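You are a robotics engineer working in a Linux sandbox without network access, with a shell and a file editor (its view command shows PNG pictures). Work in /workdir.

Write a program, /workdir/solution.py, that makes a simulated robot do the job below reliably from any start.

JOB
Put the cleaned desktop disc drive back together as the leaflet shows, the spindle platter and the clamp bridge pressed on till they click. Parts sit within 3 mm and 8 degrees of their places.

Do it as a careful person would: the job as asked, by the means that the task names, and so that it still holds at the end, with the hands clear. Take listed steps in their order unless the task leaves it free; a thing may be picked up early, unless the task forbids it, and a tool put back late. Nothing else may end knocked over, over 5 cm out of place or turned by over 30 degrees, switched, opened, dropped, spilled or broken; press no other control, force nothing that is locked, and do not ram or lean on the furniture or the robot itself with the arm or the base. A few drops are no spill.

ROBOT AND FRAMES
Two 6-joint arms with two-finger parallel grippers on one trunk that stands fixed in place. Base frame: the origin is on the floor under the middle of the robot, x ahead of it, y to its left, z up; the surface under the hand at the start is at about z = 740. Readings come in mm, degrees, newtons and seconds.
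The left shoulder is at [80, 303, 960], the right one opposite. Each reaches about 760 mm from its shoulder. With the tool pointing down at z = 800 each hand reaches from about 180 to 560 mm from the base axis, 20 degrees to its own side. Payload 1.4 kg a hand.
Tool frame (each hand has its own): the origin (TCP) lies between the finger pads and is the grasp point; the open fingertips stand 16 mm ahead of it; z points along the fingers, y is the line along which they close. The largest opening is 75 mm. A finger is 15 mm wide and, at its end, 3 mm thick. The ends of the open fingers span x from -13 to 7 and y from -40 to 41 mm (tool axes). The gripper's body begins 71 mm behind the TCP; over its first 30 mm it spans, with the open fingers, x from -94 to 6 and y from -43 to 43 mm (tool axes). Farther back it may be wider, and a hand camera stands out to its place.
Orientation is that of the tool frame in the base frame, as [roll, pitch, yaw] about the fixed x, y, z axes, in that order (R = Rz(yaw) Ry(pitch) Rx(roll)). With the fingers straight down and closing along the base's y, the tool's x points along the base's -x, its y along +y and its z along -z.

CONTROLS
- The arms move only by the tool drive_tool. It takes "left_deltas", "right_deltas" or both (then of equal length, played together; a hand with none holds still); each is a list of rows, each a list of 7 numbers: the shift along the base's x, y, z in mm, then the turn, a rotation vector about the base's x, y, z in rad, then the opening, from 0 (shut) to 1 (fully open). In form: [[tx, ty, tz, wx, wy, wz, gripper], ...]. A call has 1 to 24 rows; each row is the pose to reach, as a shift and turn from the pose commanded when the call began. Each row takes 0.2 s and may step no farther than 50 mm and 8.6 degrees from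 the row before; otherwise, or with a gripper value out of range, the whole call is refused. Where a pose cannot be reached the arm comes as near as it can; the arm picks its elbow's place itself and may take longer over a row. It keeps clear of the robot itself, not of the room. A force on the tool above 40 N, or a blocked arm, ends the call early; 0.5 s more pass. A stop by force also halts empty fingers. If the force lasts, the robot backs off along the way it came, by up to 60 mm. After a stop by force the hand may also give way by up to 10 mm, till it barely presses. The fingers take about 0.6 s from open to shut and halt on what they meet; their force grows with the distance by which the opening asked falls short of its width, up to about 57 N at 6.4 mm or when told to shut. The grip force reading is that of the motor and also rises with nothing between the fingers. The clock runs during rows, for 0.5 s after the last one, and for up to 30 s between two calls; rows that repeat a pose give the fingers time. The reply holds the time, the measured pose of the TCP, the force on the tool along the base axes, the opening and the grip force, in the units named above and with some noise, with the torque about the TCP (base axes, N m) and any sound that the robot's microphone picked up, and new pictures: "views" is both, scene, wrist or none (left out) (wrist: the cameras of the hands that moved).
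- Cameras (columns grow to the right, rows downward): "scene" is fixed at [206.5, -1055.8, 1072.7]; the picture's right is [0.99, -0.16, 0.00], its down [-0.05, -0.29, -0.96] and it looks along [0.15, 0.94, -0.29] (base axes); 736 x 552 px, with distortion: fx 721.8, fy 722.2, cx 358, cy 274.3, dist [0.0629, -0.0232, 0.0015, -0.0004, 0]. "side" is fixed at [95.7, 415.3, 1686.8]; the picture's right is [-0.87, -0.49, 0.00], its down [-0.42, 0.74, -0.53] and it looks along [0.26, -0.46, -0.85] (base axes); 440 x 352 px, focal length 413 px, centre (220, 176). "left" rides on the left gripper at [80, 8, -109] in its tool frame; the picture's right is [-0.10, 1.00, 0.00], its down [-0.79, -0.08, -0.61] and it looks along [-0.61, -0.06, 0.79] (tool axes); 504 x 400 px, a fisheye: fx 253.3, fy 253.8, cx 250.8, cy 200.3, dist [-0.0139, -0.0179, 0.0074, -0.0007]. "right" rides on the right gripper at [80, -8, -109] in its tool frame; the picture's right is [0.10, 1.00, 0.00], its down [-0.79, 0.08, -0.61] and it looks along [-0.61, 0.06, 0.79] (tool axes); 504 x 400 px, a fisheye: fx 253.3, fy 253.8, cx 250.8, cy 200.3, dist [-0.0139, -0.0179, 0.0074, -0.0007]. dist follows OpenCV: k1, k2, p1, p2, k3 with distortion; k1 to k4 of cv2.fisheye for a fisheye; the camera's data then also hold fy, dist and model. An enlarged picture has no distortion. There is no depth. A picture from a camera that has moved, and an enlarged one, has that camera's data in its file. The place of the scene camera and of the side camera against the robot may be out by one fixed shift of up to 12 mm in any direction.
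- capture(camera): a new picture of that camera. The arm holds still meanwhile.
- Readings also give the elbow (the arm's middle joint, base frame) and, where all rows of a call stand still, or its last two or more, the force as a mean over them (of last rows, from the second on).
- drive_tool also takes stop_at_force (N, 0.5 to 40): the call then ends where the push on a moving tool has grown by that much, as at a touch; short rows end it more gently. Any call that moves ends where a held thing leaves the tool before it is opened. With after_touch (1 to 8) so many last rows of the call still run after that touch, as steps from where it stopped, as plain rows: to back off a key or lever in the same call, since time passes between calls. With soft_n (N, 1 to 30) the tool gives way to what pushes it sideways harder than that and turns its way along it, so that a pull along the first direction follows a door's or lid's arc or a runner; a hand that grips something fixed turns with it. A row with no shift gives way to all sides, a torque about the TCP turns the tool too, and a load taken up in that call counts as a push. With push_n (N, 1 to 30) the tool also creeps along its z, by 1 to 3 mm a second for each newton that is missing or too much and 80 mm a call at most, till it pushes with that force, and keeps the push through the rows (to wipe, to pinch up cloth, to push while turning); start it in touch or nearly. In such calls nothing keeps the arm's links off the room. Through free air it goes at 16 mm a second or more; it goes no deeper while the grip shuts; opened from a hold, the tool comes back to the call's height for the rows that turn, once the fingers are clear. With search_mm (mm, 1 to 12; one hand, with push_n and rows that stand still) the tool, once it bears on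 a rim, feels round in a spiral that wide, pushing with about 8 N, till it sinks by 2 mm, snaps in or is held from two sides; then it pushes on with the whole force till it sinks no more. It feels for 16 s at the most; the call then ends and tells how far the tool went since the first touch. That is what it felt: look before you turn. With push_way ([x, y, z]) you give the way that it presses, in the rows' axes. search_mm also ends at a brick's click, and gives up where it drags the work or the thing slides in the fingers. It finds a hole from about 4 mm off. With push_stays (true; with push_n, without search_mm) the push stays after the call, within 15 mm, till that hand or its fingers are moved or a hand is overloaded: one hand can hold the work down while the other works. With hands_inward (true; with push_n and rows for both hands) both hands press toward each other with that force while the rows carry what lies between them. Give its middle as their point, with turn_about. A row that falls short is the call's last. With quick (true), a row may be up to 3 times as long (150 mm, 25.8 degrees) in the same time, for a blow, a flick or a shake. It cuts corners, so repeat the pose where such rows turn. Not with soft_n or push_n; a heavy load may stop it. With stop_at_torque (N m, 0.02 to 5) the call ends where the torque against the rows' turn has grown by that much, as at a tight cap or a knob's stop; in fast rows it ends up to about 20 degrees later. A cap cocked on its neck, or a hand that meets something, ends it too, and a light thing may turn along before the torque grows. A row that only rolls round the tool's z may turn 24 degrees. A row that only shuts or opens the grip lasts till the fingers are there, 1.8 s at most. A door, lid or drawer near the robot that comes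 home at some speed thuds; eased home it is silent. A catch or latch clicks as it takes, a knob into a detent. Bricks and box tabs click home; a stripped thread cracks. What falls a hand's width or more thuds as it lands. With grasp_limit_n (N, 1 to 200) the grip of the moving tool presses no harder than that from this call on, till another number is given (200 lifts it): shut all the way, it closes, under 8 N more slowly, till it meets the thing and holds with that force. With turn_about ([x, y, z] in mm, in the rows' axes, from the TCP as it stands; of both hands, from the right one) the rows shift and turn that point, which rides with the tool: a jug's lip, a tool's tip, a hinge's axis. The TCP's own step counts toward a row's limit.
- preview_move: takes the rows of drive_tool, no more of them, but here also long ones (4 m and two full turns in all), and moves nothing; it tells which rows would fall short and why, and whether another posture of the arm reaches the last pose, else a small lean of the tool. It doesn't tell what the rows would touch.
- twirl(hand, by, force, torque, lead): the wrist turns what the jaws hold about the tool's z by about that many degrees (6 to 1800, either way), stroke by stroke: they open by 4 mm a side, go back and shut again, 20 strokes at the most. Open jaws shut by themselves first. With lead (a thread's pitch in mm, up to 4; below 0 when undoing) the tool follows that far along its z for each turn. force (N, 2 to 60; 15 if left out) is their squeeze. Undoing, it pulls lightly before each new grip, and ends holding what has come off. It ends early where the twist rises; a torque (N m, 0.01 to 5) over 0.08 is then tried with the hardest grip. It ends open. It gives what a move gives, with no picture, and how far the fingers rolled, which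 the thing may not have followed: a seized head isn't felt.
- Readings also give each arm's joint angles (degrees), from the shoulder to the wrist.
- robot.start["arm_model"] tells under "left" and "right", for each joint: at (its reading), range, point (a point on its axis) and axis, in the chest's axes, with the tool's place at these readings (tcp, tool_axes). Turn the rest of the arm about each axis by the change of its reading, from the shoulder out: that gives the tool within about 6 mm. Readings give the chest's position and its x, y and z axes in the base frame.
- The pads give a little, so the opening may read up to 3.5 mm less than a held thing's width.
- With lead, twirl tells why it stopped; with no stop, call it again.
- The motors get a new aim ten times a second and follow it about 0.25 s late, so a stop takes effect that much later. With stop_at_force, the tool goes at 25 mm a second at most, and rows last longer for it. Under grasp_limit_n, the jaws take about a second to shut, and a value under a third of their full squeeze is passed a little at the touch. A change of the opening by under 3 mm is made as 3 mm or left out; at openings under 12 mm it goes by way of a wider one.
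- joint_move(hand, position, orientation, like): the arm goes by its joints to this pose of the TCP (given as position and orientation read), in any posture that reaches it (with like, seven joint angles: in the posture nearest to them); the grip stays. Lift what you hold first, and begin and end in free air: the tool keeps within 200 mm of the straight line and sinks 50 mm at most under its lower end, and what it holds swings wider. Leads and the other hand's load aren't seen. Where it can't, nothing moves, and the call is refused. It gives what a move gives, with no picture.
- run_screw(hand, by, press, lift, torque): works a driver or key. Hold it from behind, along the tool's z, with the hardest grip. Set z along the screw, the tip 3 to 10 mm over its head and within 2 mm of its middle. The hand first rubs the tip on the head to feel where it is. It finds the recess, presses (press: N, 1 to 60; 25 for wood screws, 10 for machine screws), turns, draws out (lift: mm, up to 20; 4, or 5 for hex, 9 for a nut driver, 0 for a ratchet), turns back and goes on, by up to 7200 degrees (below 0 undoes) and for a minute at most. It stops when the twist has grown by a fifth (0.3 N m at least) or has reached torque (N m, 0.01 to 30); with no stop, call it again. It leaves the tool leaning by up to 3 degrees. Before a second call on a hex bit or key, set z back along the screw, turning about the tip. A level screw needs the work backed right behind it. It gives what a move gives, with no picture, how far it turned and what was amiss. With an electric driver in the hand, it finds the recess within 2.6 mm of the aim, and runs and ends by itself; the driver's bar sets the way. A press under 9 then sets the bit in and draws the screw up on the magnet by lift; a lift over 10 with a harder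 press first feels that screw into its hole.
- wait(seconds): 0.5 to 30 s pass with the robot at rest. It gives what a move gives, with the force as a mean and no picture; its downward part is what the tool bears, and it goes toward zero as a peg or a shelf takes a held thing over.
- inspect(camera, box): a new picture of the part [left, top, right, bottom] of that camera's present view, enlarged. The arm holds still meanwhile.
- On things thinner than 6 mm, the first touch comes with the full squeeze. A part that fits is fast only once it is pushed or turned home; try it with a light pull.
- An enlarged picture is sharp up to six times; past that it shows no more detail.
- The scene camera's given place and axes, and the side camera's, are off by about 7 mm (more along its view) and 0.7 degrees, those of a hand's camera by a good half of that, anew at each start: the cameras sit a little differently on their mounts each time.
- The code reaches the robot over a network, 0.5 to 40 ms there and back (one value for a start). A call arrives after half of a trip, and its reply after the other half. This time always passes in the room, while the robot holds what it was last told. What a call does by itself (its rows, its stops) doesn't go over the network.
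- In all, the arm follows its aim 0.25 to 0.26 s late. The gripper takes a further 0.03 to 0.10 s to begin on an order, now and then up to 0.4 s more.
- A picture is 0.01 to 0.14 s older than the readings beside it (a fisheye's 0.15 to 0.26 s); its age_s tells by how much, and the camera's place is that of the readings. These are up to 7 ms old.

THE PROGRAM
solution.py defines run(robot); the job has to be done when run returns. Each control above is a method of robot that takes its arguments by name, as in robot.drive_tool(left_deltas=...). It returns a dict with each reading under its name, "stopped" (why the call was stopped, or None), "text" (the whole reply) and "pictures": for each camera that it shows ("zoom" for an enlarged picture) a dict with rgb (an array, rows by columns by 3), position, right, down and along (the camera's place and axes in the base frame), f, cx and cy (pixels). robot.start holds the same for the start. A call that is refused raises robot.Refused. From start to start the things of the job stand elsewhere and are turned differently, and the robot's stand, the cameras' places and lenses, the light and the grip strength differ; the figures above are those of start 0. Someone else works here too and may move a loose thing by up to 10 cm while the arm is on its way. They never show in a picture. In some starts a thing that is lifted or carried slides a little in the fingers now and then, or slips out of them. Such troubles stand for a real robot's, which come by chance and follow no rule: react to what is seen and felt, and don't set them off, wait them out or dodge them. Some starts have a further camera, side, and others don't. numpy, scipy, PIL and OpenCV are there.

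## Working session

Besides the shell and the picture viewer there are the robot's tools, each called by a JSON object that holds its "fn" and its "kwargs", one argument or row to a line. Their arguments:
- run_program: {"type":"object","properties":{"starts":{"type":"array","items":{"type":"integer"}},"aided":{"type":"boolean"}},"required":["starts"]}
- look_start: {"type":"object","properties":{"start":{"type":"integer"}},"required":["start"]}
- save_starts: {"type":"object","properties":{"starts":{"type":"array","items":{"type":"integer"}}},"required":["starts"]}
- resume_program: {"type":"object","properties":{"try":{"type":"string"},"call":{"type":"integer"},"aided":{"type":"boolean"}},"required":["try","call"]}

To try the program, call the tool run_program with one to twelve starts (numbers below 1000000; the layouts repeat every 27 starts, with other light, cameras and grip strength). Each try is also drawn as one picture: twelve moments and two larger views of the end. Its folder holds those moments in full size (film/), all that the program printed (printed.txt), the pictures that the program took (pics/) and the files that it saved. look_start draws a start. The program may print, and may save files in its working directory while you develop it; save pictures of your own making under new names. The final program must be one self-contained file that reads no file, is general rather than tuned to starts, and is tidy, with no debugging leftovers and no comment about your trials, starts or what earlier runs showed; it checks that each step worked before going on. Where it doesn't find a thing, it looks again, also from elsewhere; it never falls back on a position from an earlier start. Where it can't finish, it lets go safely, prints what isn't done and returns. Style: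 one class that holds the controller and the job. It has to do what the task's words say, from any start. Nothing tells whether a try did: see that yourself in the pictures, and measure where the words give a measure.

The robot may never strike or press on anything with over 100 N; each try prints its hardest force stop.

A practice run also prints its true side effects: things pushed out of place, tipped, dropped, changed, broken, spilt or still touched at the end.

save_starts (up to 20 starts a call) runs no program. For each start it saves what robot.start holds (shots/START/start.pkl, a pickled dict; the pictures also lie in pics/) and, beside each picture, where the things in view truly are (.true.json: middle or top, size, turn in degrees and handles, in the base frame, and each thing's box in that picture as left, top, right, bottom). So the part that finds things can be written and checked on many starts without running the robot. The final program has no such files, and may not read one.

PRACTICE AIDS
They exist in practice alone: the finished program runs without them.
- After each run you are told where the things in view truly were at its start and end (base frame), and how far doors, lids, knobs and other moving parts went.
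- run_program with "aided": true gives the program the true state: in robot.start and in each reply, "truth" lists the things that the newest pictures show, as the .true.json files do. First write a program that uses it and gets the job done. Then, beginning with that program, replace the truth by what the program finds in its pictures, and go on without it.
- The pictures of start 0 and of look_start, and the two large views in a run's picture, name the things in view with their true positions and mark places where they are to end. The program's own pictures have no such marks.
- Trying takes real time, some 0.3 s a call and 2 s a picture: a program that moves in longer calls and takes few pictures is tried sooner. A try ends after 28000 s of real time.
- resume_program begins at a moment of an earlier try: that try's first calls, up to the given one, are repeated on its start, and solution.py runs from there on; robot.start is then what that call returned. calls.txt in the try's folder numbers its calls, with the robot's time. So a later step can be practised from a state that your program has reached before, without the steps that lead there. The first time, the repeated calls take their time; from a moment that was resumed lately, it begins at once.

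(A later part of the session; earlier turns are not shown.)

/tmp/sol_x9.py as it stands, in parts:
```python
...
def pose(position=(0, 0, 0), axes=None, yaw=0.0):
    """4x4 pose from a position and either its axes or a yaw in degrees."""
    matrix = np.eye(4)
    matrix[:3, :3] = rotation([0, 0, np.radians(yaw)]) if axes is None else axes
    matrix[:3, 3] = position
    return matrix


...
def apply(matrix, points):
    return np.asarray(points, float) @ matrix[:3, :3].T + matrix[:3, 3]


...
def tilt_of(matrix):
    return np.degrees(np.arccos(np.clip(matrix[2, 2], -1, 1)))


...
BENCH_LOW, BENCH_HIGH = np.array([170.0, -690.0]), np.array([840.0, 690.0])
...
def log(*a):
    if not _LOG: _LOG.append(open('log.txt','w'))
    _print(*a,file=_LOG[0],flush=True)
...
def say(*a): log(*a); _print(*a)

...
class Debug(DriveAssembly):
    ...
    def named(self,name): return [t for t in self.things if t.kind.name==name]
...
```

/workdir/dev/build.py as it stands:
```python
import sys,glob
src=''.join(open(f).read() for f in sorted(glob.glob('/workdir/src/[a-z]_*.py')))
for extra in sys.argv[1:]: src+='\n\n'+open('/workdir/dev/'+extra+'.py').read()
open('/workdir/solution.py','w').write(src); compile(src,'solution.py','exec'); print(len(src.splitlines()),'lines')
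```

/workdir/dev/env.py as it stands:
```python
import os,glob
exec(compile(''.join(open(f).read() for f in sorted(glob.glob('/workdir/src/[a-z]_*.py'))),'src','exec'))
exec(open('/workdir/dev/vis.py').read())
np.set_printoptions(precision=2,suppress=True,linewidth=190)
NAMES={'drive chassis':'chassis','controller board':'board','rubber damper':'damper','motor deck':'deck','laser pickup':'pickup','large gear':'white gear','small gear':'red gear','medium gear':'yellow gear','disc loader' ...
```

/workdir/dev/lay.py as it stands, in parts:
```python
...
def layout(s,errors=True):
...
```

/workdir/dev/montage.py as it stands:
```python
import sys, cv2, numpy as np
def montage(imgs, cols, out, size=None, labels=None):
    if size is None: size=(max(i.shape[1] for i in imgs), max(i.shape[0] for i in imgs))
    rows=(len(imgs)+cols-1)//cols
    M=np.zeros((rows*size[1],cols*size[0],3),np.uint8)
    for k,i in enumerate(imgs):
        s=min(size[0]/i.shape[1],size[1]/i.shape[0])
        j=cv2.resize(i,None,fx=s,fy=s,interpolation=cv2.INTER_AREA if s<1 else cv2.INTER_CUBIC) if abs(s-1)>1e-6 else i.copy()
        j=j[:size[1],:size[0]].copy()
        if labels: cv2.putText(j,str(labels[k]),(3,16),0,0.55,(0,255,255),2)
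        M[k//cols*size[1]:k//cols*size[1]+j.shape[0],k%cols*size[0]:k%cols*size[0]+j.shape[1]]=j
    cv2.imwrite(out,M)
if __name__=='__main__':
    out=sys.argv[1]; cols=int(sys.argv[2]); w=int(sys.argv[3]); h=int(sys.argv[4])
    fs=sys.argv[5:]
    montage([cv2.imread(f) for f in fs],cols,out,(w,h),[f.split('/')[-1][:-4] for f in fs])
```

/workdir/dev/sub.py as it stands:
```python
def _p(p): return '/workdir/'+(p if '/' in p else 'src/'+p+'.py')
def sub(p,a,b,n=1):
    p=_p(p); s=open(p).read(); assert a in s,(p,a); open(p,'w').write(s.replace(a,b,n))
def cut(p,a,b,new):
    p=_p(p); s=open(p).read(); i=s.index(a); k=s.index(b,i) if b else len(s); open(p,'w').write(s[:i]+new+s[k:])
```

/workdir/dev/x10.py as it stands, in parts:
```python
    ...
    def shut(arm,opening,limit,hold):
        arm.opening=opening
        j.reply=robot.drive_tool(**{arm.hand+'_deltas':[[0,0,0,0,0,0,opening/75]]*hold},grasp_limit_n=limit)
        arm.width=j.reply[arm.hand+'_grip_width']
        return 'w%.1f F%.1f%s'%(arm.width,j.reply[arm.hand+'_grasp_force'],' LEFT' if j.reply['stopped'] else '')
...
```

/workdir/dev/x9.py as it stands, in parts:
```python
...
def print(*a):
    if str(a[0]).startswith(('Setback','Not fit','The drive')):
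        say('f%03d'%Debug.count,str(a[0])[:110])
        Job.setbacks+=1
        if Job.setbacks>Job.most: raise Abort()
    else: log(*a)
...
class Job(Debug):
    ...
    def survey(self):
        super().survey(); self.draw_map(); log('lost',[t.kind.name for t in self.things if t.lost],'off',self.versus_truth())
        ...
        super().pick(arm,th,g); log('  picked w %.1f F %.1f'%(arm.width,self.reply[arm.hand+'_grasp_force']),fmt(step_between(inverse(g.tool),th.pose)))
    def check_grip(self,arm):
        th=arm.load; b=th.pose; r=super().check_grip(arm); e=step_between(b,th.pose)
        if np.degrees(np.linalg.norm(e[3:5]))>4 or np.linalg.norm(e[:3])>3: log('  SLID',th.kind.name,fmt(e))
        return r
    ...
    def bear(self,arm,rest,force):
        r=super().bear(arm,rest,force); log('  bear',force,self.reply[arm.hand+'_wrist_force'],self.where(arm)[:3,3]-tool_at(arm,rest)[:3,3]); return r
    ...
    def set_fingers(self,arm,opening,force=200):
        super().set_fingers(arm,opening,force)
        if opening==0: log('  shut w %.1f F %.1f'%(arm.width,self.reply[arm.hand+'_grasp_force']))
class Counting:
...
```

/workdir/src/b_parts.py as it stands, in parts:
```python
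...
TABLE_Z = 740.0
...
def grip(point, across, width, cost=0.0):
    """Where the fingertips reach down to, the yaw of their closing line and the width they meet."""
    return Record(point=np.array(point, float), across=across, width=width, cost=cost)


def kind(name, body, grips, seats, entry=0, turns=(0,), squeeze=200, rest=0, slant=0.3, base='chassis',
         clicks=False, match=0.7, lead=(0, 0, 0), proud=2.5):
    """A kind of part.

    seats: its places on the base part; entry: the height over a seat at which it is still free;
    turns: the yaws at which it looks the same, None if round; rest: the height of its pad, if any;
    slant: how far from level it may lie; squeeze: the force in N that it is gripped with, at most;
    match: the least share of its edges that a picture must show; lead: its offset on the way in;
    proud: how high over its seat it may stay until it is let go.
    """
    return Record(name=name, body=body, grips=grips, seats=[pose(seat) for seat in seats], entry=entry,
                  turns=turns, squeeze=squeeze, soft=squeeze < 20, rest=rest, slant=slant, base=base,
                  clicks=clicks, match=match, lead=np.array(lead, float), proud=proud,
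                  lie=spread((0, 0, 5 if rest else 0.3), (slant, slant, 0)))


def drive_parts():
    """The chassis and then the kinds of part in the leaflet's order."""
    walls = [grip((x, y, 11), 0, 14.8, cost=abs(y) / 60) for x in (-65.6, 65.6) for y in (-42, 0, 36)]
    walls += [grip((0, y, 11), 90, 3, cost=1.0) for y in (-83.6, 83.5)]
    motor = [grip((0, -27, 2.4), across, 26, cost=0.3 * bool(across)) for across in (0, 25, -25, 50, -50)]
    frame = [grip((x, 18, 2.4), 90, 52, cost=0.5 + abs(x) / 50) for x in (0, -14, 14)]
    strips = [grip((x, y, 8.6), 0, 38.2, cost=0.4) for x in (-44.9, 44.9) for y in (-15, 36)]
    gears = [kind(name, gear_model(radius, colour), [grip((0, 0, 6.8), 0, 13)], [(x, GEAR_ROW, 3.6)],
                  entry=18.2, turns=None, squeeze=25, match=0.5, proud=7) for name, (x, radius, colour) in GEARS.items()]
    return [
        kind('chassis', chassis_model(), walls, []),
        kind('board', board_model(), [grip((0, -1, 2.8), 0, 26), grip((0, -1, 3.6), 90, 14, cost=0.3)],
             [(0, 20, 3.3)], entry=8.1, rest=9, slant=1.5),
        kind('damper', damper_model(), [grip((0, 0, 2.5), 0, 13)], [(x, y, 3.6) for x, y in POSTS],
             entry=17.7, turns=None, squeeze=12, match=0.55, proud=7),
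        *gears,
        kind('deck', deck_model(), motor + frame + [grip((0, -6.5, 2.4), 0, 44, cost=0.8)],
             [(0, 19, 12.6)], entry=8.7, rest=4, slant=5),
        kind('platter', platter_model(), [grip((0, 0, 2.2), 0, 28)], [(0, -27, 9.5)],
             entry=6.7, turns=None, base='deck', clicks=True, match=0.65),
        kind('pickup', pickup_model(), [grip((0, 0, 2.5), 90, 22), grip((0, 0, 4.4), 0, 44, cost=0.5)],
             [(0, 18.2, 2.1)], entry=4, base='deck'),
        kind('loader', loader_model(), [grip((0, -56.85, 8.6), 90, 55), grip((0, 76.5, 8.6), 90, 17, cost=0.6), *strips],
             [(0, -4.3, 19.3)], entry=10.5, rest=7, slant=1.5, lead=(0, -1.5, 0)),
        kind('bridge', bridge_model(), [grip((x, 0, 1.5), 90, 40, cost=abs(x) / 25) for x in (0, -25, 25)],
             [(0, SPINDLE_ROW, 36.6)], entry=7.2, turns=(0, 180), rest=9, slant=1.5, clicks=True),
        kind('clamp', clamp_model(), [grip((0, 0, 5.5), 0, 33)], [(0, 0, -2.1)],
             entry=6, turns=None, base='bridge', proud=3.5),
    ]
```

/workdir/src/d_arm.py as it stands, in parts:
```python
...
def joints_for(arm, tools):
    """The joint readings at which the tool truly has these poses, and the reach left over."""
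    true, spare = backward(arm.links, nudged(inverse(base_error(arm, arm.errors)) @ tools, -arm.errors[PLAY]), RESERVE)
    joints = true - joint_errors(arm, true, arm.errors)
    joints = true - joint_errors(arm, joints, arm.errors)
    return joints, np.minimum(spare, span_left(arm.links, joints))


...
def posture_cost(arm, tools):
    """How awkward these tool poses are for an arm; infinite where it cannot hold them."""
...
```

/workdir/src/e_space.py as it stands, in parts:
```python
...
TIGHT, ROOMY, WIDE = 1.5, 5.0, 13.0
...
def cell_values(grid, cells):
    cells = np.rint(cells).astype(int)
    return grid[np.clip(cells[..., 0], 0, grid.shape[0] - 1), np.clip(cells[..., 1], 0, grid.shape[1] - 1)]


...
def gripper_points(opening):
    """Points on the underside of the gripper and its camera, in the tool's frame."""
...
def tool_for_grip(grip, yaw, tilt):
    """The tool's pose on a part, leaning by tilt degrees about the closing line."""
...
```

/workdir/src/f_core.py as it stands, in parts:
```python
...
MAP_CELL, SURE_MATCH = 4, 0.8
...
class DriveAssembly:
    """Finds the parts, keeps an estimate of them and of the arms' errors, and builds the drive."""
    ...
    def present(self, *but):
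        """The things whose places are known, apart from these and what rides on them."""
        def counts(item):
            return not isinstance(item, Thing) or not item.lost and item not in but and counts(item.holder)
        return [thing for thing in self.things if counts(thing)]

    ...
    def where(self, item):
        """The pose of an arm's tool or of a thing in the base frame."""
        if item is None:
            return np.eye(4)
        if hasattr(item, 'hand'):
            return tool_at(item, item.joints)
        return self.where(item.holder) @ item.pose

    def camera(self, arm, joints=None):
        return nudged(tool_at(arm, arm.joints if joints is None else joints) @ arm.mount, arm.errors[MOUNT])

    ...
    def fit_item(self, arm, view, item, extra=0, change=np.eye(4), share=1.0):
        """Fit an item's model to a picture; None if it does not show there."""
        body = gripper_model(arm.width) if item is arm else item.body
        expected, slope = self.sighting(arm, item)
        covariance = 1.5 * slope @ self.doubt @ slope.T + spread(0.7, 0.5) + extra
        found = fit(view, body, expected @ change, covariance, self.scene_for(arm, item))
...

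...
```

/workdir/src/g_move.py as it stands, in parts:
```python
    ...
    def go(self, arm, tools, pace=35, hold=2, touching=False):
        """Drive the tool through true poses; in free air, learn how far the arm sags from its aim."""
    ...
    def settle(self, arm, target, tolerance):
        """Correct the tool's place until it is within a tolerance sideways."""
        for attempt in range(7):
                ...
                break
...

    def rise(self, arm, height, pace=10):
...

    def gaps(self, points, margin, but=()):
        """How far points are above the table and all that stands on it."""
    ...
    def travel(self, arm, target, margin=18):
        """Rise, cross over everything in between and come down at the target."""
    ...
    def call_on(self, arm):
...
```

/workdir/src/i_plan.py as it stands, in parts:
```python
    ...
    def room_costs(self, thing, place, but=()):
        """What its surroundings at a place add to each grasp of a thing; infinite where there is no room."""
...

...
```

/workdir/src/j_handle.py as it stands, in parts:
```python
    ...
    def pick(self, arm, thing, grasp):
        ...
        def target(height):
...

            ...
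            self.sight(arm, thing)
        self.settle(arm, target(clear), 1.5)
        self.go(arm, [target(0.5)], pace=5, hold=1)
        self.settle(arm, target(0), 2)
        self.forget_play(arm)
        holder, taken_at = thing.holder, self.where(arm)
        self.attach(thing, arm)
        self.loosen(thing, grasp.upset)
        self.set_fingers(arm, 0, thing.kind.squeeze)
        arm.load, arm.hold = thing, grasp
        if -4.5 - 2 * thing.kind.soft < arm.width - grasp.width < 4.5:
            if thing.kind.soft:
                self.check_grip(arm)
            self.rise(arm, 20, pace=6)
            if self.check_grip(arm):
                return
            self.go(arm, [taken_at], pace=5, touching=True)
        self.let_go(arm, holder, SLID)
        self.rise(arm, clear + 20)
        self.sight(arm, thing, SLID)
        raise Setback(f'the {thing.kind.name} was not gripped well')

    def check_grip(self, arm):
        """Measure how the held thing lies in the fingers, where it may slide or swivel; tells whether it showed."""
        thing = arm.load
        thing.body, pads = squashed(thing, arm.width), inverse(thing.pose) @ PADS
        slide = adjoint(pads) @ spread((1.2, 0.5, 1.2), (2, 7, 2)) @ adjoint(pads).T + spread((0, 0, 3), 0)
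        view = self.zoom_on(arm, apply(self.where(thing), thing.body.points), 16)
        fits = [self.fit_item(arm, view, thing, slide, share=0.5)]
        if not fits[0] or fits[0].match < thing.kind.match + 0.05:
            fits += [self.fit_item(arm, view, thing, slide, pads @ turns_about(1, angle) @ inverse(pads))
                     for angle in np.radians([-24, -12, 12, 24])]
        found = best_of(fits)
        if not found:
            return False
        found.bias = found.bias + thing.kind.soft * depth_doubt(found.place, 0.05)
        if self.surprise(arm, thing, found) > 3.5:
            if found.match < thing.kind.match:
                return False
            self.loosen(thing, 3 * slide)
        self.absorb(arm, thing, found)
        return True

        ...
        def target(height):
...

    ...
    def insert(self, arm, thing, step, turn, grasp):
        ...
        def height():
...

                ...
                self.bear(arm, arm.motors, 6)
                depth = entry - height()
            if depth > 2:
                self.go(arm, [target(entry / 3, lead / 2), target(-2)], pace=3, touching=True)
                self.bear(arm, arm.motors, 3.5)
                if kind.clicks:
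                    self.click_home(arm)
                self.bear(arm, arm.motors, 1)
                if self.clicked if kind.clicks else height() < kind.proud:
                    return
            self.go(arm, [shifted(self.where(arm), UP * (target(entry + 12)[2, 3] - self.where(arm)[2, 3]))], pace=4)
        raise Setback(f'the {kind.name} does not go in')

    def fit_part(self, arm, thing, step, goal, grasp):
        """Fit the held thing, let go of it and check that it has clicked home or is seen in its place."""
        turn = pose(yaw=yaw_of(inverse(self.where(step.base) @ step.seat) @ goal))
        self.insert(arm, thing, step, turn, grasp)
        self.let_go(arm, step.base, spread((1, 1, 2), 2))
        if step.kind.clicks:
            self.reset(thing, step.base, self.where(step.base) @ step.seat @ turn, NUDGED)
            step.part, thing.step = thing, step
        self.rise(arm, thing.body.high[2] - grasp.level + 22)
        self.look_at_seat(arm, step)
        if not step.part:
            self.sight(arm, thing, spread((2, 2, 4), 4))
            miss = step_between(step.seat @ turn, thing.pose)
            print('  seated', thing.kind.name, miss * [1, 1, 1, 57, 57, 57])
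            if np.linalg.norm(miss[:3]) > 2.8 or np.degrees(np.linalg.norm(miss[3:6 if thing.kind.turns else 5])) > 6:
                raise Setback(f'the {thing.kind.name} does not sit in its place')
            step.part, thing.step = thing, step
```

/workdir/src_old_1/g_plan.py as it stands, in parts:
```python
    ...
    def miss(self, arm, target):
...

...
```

View /workdir/runs/043_start101/film.png

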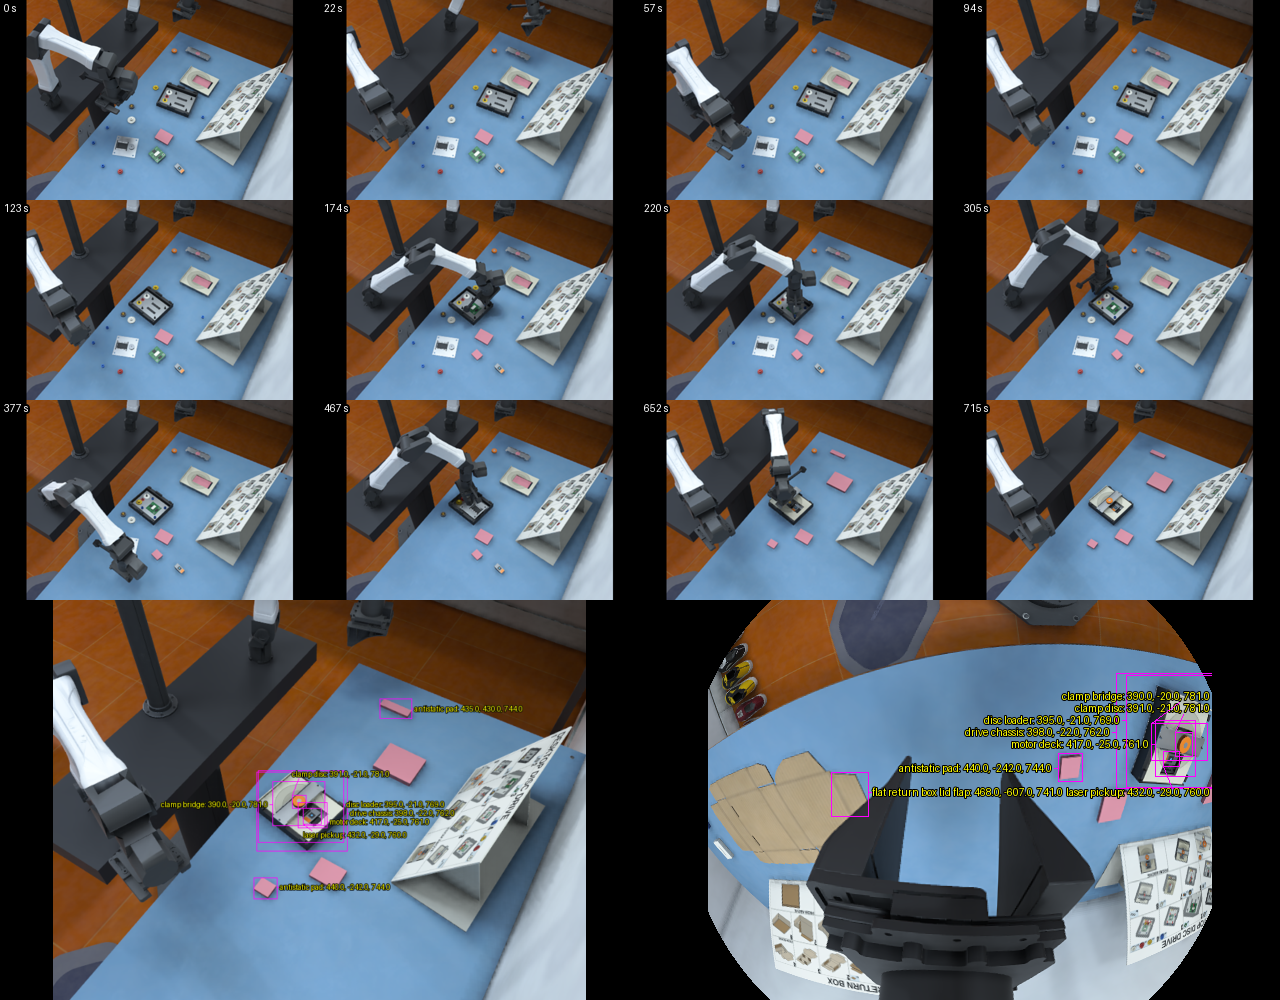

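```bash
cd /workdir; cat > dev/seat.py <<'EOF'
import glob,re,sys,numpy as np
np.set_printoptions(precision=2,suppress=True,linewidth=190)
D={}
for r in sys.argv[1:]:
  for f in glob.glob(f'/workdir/runs/{r}_start*/log.txt'):
    for l in open(f):
        m=re.match(r'  seated (.*?) \[(.*)\]',l)
        if m: D.setdefault(m[1],[]).append([float(x) for x in m[2].split()])
for k,v in D.items():
    v=np.array(v); print('%-12s'%k,len(v),'mean',v.mean(0)[:3],'sd',v.std(0)[:5],'max',np.abs(v).max(0)[:5],'lat',np.hypot(v[:,0],v[:,1]).max().round(1))
EOF
python3 dev/seat.py 035 037 043; for s in 89 91 97; do echo -- $s; grep -B7 "Setback" runs/043_start$s/log.txt | cut -c1-125; done
```

```text
board        35 mean [ 0.09 -0.15  0.52] sd [0.33 0.31 0.14 0.11 0.15] max [0.7 0.7 0.9 0.4 0.4] lat 0.8
damper       138 mean [0.08 0.   0.22] sd [0.39 0.3  0.39 0.24 0.19] max [1.3 0.9 1.5 0.7 0.6] lat 1.5
yellow gear  33 mean [0.08 0.04 0.38] sd [0.36 0.35 0.29 0.32 0.25] max [0.8 1.3 1.5 1.8 1.4] lat 1.3
red gear     33 mean [ 0.02 -0.04  0.04] sd [0.31 0.34 0.28 0.13 0.14] max [0.7 0.7 0.5 0.3 0.3] lat 0.8
white gear   33 mean [-0.05 -0.05  0.49] sd [0.39 0.3  0.24 0.12 0.13] max [1.  0.7 0.9 0.3 0.3] lat 1.1
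deck         33 mean [-0.03 -0.12  0.34] sd [0.37 0.37 0.17 0.3  0.09] max [0.7 0.7 0.7 0.8 0.4] lat 0.8
pickup       33 mean [-0.08 -0.14 -0.82] sd [0.33 0.85 0.21 0.93 0.2 ] max [0.8 2.2 1.2 1.9 0.5] lat 2.2
loader       32 mean [-0.03 -0.21  0.99] sd [0.67 0.6  0.56 0.19 0.3 ] max [2.1 1.3 2.4 0.5 0.7] lat 2.1
clamp        32 mean [-0.02  0.14 -0.22] sd [0.6  0.57 0.3  0.29 0.4 ] max [1.1 1.4 0.9 0.6 0.9] lat 1.6
-- 89
  shut w 7.8 F 34.5
   f187 l damper m=0.92 n=128 s=1.2 [-1.5 -0.5 -3. ] [ 1.2  3.3 -2.4]
   f188 l damper m=0.91 n=127 s=1.0 [-1.  -1.  -2.9] [ 1.1  3.2 -1.6]
  picked w 7.8 F 34.1 [-0.3 -0.6 -1.1] [-0.1  0.5  0. ]
   f189 l chassis m=0.96 n=725 s=0.8 [ 0.8 -0.2  0.3] [0.2 0.1 0.3]
   f190 l board m=0.94 n=59 s=0.9 [ 0.5 -0.4 -0.1] [ 0.3 -0.3  0.3]
   f191 l damper m=0.92 n=128 s=0.9 [-0.9 -0.9 -2.8] [ 1.   3.1 -1.6]
f191 Setback: the damper has slid in the fingers.
== damper L-10 w13 >(344,198,0) [3.0] t=236 real 514 call 283
   f192 l damper m=0.86 n=129 s=0.9 [-0.9 -1.  -3. ] [ 0.9  2.8 -1.5]
  bear 1 [-0.8, 0.8, 0.2] [-0.5 -0.4  0.2]
   f193 l damper m=0.96 n=179 s=0.6 [-0.7 -0.2  0.1] [ 0.3 -0.1 -0. ]
== damper R10 w13 SEAT [2.3] t=249 real 532 call 291
   f194 r damper m=0.10 n=186 s=3.1 [4.8 0.1 3.6] [ 0.1 -0.2 -0. ] REJECT
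   f195 r damper m=0.05 n=143 s=5.7 [-5.7 -8.7 -1.3] [-0.2  0.2  0. ] REJECT
f195 Setback: the damper is not where it should be.
--
  shut w 7.4 F 37.4
   f218 l damper m=0.95 n=119 s=2.3 [ 0.1 -1.2 -5.2] [-1.4 -1.4  2.2]
   f219 l damper m=0.88 n=119 s=1.0 [-0.9 -2.5 -4.1] [-1.2 -1.4  2. ]
  picked w 7.4 F 37.9 [ 0.6  0.2 -0.6] [-0.6  0.1  0.1]
   f220 l chassis m=0.93 n=662 s=1.0 [-0.9 -1.   0.4] [-0.3  0.1  0.1]
   f221 l board m=0.99 n=230 s=1.3 [-1.  -1.   0.5] [-0.5  0.3  0.1]
   f222 l damper m=0.97 n=118 s=0.9 [-0.8 -2.4 -4. ] [-1.1 -1.3  2. ]
f222 Setback: the damper has slid in the fingers.
-- 91
   f256 r damper m=0.53 n=162 s=7.9 [-0.3 -0.7  1.5] [-15.5  16.6   0.1] REJECT
  SLID damper [1.7 2.  1.9] [ 15.3 -12.7   0. ]
   f257 r damper m=0.60 n=171 s=1.3 [-0.9  0.2  3.3] [ 4.2  2.2 -0.5]
  picked w 11.2 F 12.0 [1.7 2.  1.6] [ 16.6 -12.2  -0.1]
   f258 r chassis m=0.94 n=566 s=1.4 [ 1.5 -1.3  0.6] [-0.3 -0.3  0. ]
   f259 r board m=0.96 n=112 s=1.8 [ 1.6 -1.4  0.8] [ 0.4  0.3 -0.4]
   f260 r damper m=0.65 n=168 s=1.1 [-0.5  0.3  1.8] [ 3.4  1.  -0.6]
f260 Setback: the damper has slid in the fingers.
-- 97
  picked w 8.5 F 20.9 [-0.4  0.3 -0.2] [-0.2 -0.3  0.1]
   f087 l damper m=0.64 n=130 s=0.6 [ 0.1 -0.2 -0.2] [-0.4 -0.1 -0.3]
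  bear 1 [1.8, -0.7, 2.2] [0.5 1.  0.1]
   f088 l damper m=0.95 n=172 s=1.3 [ 0.4 -0.8  1.4] [-0.4  0.5 -0. ]
== damper L10 w13 >(308,0,0) [2.1] t=90 real 262 call 120
   f089 l damper m=0.00 n=168 s=0.0 [ 0. -0. -0.] [ 0. -0.  0.] REJECT
   f090 l damper m=0.00 n=130 s=0.0 [-0.   0.1 -0. ] [0. 0. 0.] REJECT
f090 Setback: the damper is not where it should be.
--
   f239 r chassis m=0.87 n=471 s=0.8 [-0.4 -1.3 -0. ] [-0.2  0.  -0.1]
   f240 r board m=0.97 n=65 s=1.0 [-0.6 -1.5  0.5] [ 0.1 -0.  -0.3]
   f241 r white gear m=0.29 n=275 s=12.3 [ 0.1  0.2 -0.1] [10.1 -7.5  0. ]
   f242 r white gear m=0.29 n=273 s=12.5 [ 0.2  0.3 -0.2] [10.3 -8.1  1.1] REJECT
   f243 r white gear m=0.34 n=277 s=3.2 [-0.2 -0.4  1.9] [ 0.8 -2.6 -0.1] REJECT
   f244 r white gear m=0.42 n=274 s=0.5 [-0.2 -0.1  0.4] [ 0.1 -0.  -0. ] REJECT
   f245 r white gear m=0.25 n=305 s=13.3 [-3.  -3.4  1.6] [-8.4  9.9  0.5] REJECT
f245 Setback: the white gear has slid in the fingers.
```

```bash
cd /workdir; grep -B22 -A14 "^f245 Setback" runs/043_start97/log.txt | cut -c1-125;  grep -B14 "^   f256" runs/043_start91/log.txt | cut -c1-125; python3 dev/montage.py view/a.png 4 380 380 runs/043_start97/f23[678]_*.jpg runs/043_start97/f24[14]_*.jpg runs/043_start91/f24[678]_*.jpg
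```

```text
  bear 1 [-0.2, 0.6, 0.8] [-0.3  0.8  0.3]
   f230 r red gear m=0.74 n=256 s=0.3 [-0.1  0.   0.1] [0.2 0.2 0. ]
   f231 r chassis m=0.88 n=563 s=0.8 [0.  0.5 0.1] [0.1 0.1 0. ]
   f232 r board m=0.93 n=175 s=0.8 [-0.2  0.3  0.2] [-0.2  0.1  0.1]
  offset [-0.3 -0.3  0.1  0.1 -0.2 23.8] [-0.2, 0.6, 0.8]
   f233 r chassis m=0.89 n=577 s=0.8 [-0.2  0.6  0.4] [ 0.1 -0.1  0. ]
   f234 r board m=0.91 n=198 s=1.1 [-0.4  0.5  0.5] [-0.2 -0.1 -0.1]
   f235 r red gear m=0.85 n=297 s=0.3 [-0.2 -0.1  0.5] [ 0.   0.5 -0. ]
  seated red gear [-0.3 -0.3  0.3  0.   0.2 23.8]
== white gear R0 w13 SEAT [0.2] t=439 real 749 call 428
   f236 r white gear m=0.84 n=368 s=0.6 [-0.6  0.6  0.6] [0.1 0.2 0. ]
   f237 r white gear m=0.80 n=349 s=1.0 [-0.3 -0.8  0. ] [-0.   0.2 -0. ]
  shut w 11.8 F 21.9
   f238 r white gear m=0.81 n=307 s=1.7 [0.8 0.1 1.3] [ 0.1  0.2 -0. ]
  picked w 11.8 F 22.2 [0.2 0.  0.5] [0.  0.3 0.1]
   f239 r chassis m=0.87 n=471 s=0.8 [-0.4 -1.3 -0. ] [-0.2  0.  -0.1]
   f240 r board m=0.97 n=65 s=1.0 [-0.6 -1.5  0.5] [ 0.1 -0.  -0.3]
   f241 r white gear m=0.29 n=275 s=12.3 [ 0.1  0.2 -0.1] [10.1 -7.5  0. ]
   f242 r white gear m=0.29 n=273 s=12.5 [ 0.2  0.3 -0.2] [10.3 -8.1  1.1] REJECT
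   f243 r white gear m=0.34 n=277 s=3.2 [-0.2 -0.4  1.9] [ 0.8 -2.6 -0.1] REJECT
   f244 r white gear m=0.42 n=274 s=0.5 [-0.2 -0.1  0.4] [ 0.1 -0.  -0. ] REJECT
   f245 r white gear m=0.25 n=305 s=13.3 [-3.  -3.4  1.6] [-8.4  9.9  0.5] REJECT
f245 Setback: the white gear has slid in the fingers.
== white gear R0 w13 >(290,22,0) [3.0] t=457 real 770 call 441
   f246 r white gear m=0.76 n=312 s=0.3 [-0.2 -0.1  0.4] [ 0.  -0.1 -0. ]
  bear 1 [-0.4, -0.7, 0.6] [0.2 0.  0.1]
   f247 r white gear m=0.86 n=361 s=0.7 [-0.5 -0.2  1.2] [0.2 0.3 0. ]
== white gear L0 w13 SEAT [0.1] t=468 real 782 call 449
   f248 l white gear m=0.86 n=355 s=0.7 [ 0.3 -0.8  1.1] [-0.1  0.2 -0. ]
   f249 l white gear m=0.84 n=355 s=0.6 [-0.3 -0.1  0.3] [-0.1  0.2  0. ]
  shut w 11.8 F 22.2
   f250 l white gear m=0.86 n=313 s=1.0 [1.  0.1 0.4] [-0.1  0.3 -0. ]
  picked w 11.8 F 21.9 [-0.1  0.3  0.8] [-0.1  0.5 -0.1]
   f251 l chassis m=0.89 n=397 s=0.6 [-0.9  0.3 -0.2] [-0.  0. -0.]
   f252 l board m=1.00 n=76 s=0.8 [-0.8  0.4  0.7] [-0.1 -0.  -0.1]
   f253 l white gear m=0.63 n=301 s=0.6 [-0.   0.1  0.1] [-0.   0.1  0. ]
   f254 l white gear m=0.64 n=301 s=0.4 [-0.   0.1  0.1] [ 0. -0.  0.]
   f246 r board m=0.93 n=72 s=1.2 [ 0.5  0.7 -0.5] [-0.3  0.3  0.1]
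  offset [  0.4   0.   -1.   -0.1  -0.1 -24.2] [0.4, 0.5, 1.1]
   f247 r chassis m=0.92 n=737 s=1.2 [-0.8 -0.3  0.7] [0.  0.1 0. ]
   f248 r board m=0.96 n=123 s=1.1 [-0.5  0.1 -0.1] [0.1 0.3 0.3]
   f249 r damper m=0.98 n=168 s=0.7 [-0.4 -0.8  1.4] [ 0.1 -0.  -0. ]
  seated damper [  0.   -0.3  -0.2   0.   -0.1 -24.2]
== damper R0 w13 SEAT [0.1] t=330 real 703 call 390
   f250 r damper m=0.96 n=172 s=0.9 [-1.1 -0.7 -0.4] [-0.2  0.3  0. ]
   f251 r damper m=0.96 n=189 s=0.4 [ 0.3 -0.1  0.1] [-0.1 -0.  -0. ]
  shut w 11.2 F 12.3
   f252 r damper m=0.59 n=163 s=3.8 [0.4 0.7 2. ] [7.6 6.1 0.2]
   f253 r damper m=0.62 n=172 s=6.9 [0.1 1.1 5. ] [ 17.8 -11.8   1.3]
   f254 r damper m=0.58 n=177 s=4.5 [-0.   0.2  4.5] [10.3 -8.9  1.1]
   f255 r damper m=0.58 n=176 s=4.0 [0.1 0.3 4. ] [ 8.9 -8.3  0.3]
   f256 r damper m=0.53 n=162 s=7.9 [-0.3 -0.7  1.5] [-15.5  16.6   0.1] REJECT
```

```bash
cd /workdir; python3 dev/montage.py view/a.png 4 380 380 runs/043_start97/f238_*.jpg runs/043_start97/f24[14]_*.jpg runs/043_start97/f253_*.jpg runs/043_start91/f25[1237]_*.jpg && echo ok
```

```text
ok
```

View /workdir/view/a.png

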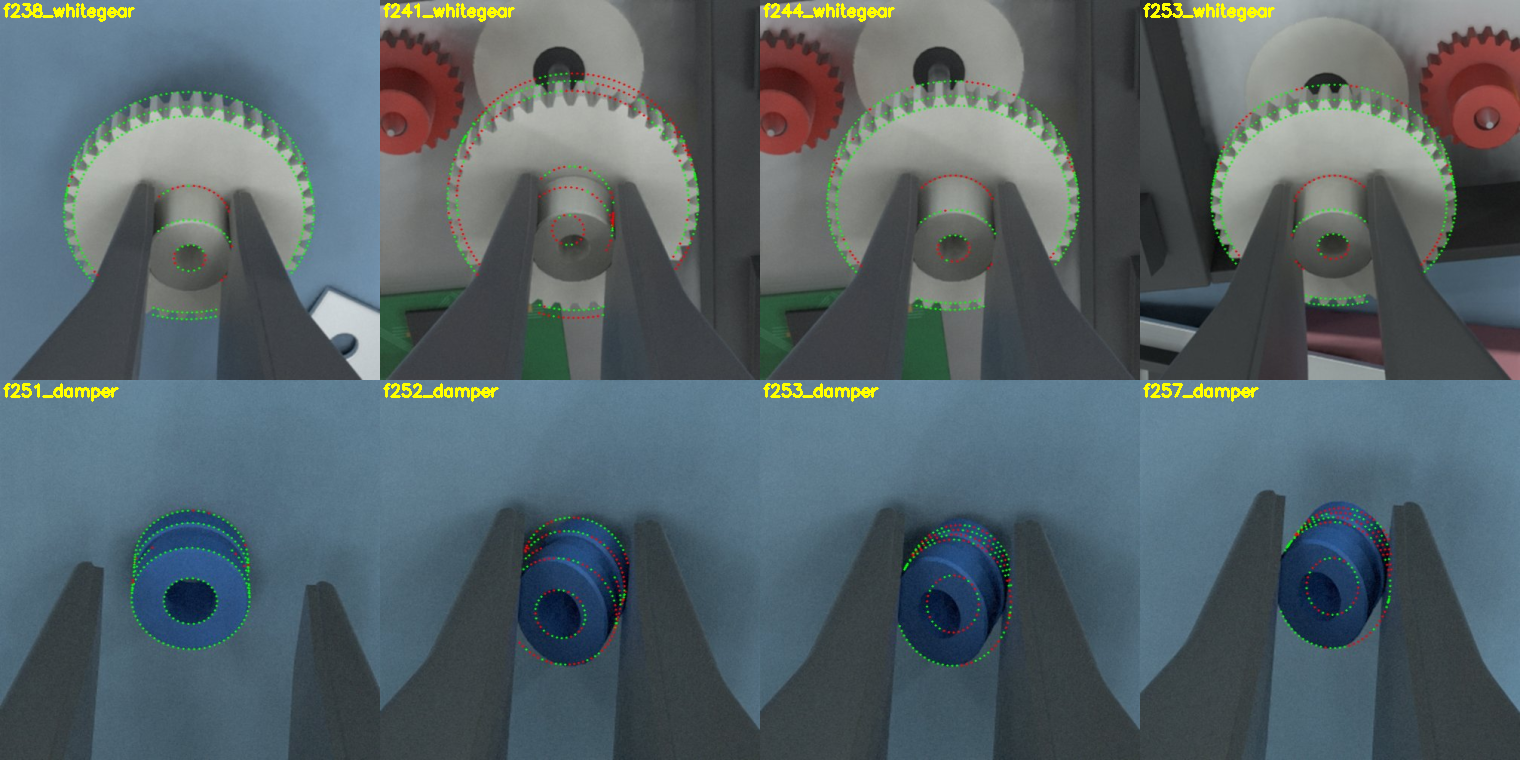

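```bash
cd /workdir; export OMP_NUM_THREADS=1 OPENBLAS_NUM_THREADS=1; cat > /tmp/e.py <<'EOF'
exec(open('/workdir/dev/sub.py').read())
cut('j_handle','''        self.set_fingers(arm, 0, thing.kind.squeeze)
        arm.load''','''            self.rise(arm, 20, pace=6)''','''        if self.shut(arm, thing, grasp):
''')
sub('j_handle','''    def check_grip(''','''    def shut(self, arm, thing, grasp):
        """Shut the fingers on a thing; tells whether they hold it, a soft one neither flattened nor tipped."""
        self.set_fingers(arm, 0, thing.kind.squeeze)
        if thing.kind.soft and arm.width < grasp.width - 4.3:
            self.set_fingers(arm, grasp.opening)
            self.set_fingers(arm, 0, 0.6 * thing.kind.squeeze)
        arm.load, arm.hold = thing, grasp
        return abs(arm.width - grasp.width) < 4.5 and (
            not thing.kind.soft or self.check_grip(arm) and tilt_of(self.where(thing)) < 8)

    def check_grip(''')
sub('j_handle','''            fits += [self.fit_item(arm, view, thing, slide, pads''','''            fits.append(self.fit_item(arm, view, thing, share=0.5))
            fits += [self.fit_item(arm, view, thing, slide, pads''')
sub('j_handle','''                if self.clicked if kind.clicks else height() < kind.proud:
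                    return
''','''                if self.clicked if kind.clicks else height() < kind.proud:
                    if kind.slides:
                        self.settle(arm, target(1), 0.6)
                    return
''')
sub('j_handle','''            if np.linalg.norm(miss[:3]) > 2.8 or np.degrees(np.linalg.norm(miss[3:6 if thing.kind.turns else 5])) > 6:
''','''            shift, twist = np.linalg.norm(miss[:3]), np.degrees(np.linalg.norm(miss[3:6 if thing.kind.turns else 5]))
            if shift > (2 if thing.kind.slides else 2.8) or twist > 6:
''')
sub('b_parts',"clicks=False, match=0.7,","clicks=False, slides=False, match=0.7,")
sub('b_parts',"clicks=clicks, match=match,","clicks=clicks, slides=slides, match=match,")
sub('b_parts',"proud: how high over its seat it may stay until it is let go.","proud: how high over its seat it may stay until it is let go; slides: nothing holds it to its place.")
sub('b_parts',"[(0, 18.2, 2.1)], entry=4, base='deck')","[(0, 18.1, 1.4)], entry=4.7, base='deck', slides=True)")
EOF
python3 /tmp/e.py; cat > /tmp/t.py <<'EOF'
exec(open('/workdir/dev/lay.py').read())
for s in range(27):
  j=layout(s,False); out=[]
  for t in j.present():
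    k=t.kind; tools=t.pose@np.array([g.tool for g in k.grasps]); room=j.room_costs(t,t.pose,[o for o in j.things if o is not t])
    sp=np.array([joints_for(a,tools)[1] for a in j.arms]); ok=np.isfinite(room)
    sp=np.where(ok,sp,-99); b=sp.max()
    if b<45: out.append('%s(%d,%d) %.0f'%(k.name,*t.pose[:2,3],b))
  print(s,out)
EOF
timeout 300 python3 /tmp/t.py
```

```text
0 []
1 ['platter(746,-284) 13']
2 []
3 []
4 ['red gear(681,-69) 37']
5 []
6 ['damper(769,-233) -13', 'white gear(672,-5) 19']
7 []
8 []
9 []
10 ['white gear(680,47) 29']
11 []
12 []
13 []
14 []
15 ['damper(713,-164) 32']
16 []
17 []
18 ['board(692,-394) 12']
19 []
20 []
21 []
22 []
23 []
24 []
25 []
26 []
```

```bash
cd /workdir; cat > dev/x18.py <<'EOF'
class Job2(Job):
    def build(self):
        self.survey()
        d=self.named('damper')[0]
        for arm in self.arms[::-1]:
            best=None
            for x in range(560,660,20):
              for y in range(100,640,20):
                p=pose((x,arm.side*y,TABLE_Z)); yaw=np.degrees(np.arctan2(arm.side*(y-300),x-60))
                tool=p@tool_for_grip(grip((0,0,2),0,13),yaw,50)
                pts=apply(tool,gripper_points(20)); pts[:,2]=TABLE_Z+1
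                if self.gaps(pts,WIDE).min()>0 and cell_values(self.bare,(pts[:,:2]-BENCH_LOW)/MAP_CELL).mean()>.9:
                    c=posture_cost(arm,tool)
                    if best is None or c<best[0]: best=(c,p,yaw)
            if not best: say('no place'); continue
            c,p,yaw=best; self.call_on(arm); arm.opening=20
            say(arm.hand,p[:2,3],c)
            for tilt in (46,53,57,61):
                T=lambda h: p@tool_for_grip(grip((0,0,h),0,13),yaw,tilt)
                self.travel(arm,T(45)); self.go(arm,[T(25)]); 
                self.go(arm,[T(-4)],pace=2,touching=True); self.bear2(arm,2)
                t=self.where(arm); low=apply(t,[(6.5,s*11,16) for s in (-1,1)])[:,2].min()-TABLE_Z
                say(' tilt %.1f tip %.1f camera %.1f'%(np.degrees(np.arccos(-t[2,2])),low,self.camera(arm)[2,3]-TABLE_Z),self.reply[arm.hand+'_wrist_force'],self.reply[arm.hand+'_ft_torque'])
                pic=self.robot.capture(camera=arm.hand)['pictures'][arm.hand]['rgb']; cv2.imwrite('cam_%s%d.jpg'%(arm.hand[0],tilt),pic[...,::-1])
                self.rise(arm,40)
    def bear2(self,arm,f):
        arm.load=Record(pose=np.eye(4)); DriveAssembly.bear(self,arm,arm.motors,f); arm.load=None
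def run(robot):
    j=Job2(Counting(robot)); j.build()
EOF
python3 dev/build.py debug x9 x18
```

```text
2100 lines
```

{"fn": "run_program", "kwargs": {
  "starts": [18],
  "aided": true
}}

```text
start 18: the program ran to its end; ended at 101 s after 119 calls; force stops 0; side effects: none; picture: runs/044_start18/film.png
truly, at the start (base frame, mm): drive chassis middle [560.0, -84.0, 762.0], turned -111.0 degrees; controller board middle [697.0, -388.0, 753.0], turned -54.0 degrees; rubber damper middle [424.0, -233.0, 744.0], turned -110.0 degrees; rubber damper middle [359.0, -148.0, 744.0], turned -102.0 degrees; rubber damper middle [448.0, -459.0, 744.0], turned -149.0 degrees; rubber damper middle [543.0, -353.0, 744.0], turned -75.0 degrees; motor deck middle [426.0, -351.0, 748.0], turned 84.0 degrees; laser pickup middle [369.0, -535.0, 745.0], turned 120.0 degrees; large gear middle [355.0, -82.0, 747.0], turned 127.0 degrees; small gear middle [407.0, -455.0, 747.0], turned 49.0 degrees; medium gear middle [499.0, -227.0, 747.0], turned -41.0 degrees; disc loader middle [497.0, 116.0, 756.0], turned -87.0 degrees; clamp disc middle [416.0, -112.0, 746.0], turned 83.0 degrees; spindle platter middle [526.0, -547.0, 745.0], turned -97.0 degrees; clamp bridge middle [519.0, 264.0, 753.0], turned 36.0 degrees; antistatic pad middle [519.0, 264.0, 744.0], turned -54.0 degrees
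truly, at the end (base frame, mm): drive chassis middle [560.0, -84.0, 762.0], turned -111.0 degrees; controller board middle [697.0, -388.0, 753.0], turned -54.0 degrees; rubber damper middle [424.0, -233.0, 744.0], turned -110.0 degrees; rubber damper middle [359.0, -148.0, 744.0], turned -102.0 degrees; rubber damper middle [448.0, -459.0, 744.0], turned -149.0 degrees; rubber damper middle [543.0, -353.0, 744.0], turned -75.0 degrees; motor deck middle [426.0, -351.0, 748.0], turned 84.0 degrees; laser pickup middle [369.0, -535.0, 745.0], turned 120.0 degrees; large gear middle [355.0, -82.0, 747.0], turned 127.0 degrees; small gear middle [407.0, -455.0, 747.0], turned 49.0 degrees; medium gear middle [499.0, -227.0, 747.0], turned -41.0 degrees; disc loader middle [497.0, 116.0, 756.0], turned -87.0 degrees; clamp disc middle [416.0, -112.0, 746.0], turned 83.0 degrees; spindle platter middle [526.0, -547.0, 745.0], turned -97.0 degrees; clamp bridge middle [519.0, 264.0, 753.0], turned 36.0 degrees; antistatic pad middle [697.0, -388.0, 744.0], turned -54.0 degrees
right [ 640. -480.] 4.135773405457146e-05
 tilt 46.6 tip 1.3 camera 34.6 [-1.1, 0.1, 1.6] [0.01, -0.07, 0.01]
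 tilt 53.8 tip 1.3 camera 17.2 [0.0, -0.1, 2.1] [0.05, -0.04, 0.02]
 tilt 56.5 tip 4.8 camera 14.2 [2.4, 0.4, 1.9] [0.05, 0.26, -0.04]
 tilt 59.4 tip 13.4 camera 15.7 [1.8, -0.6, 0.9] [0.08, 0.23, 0.01]
no place
```

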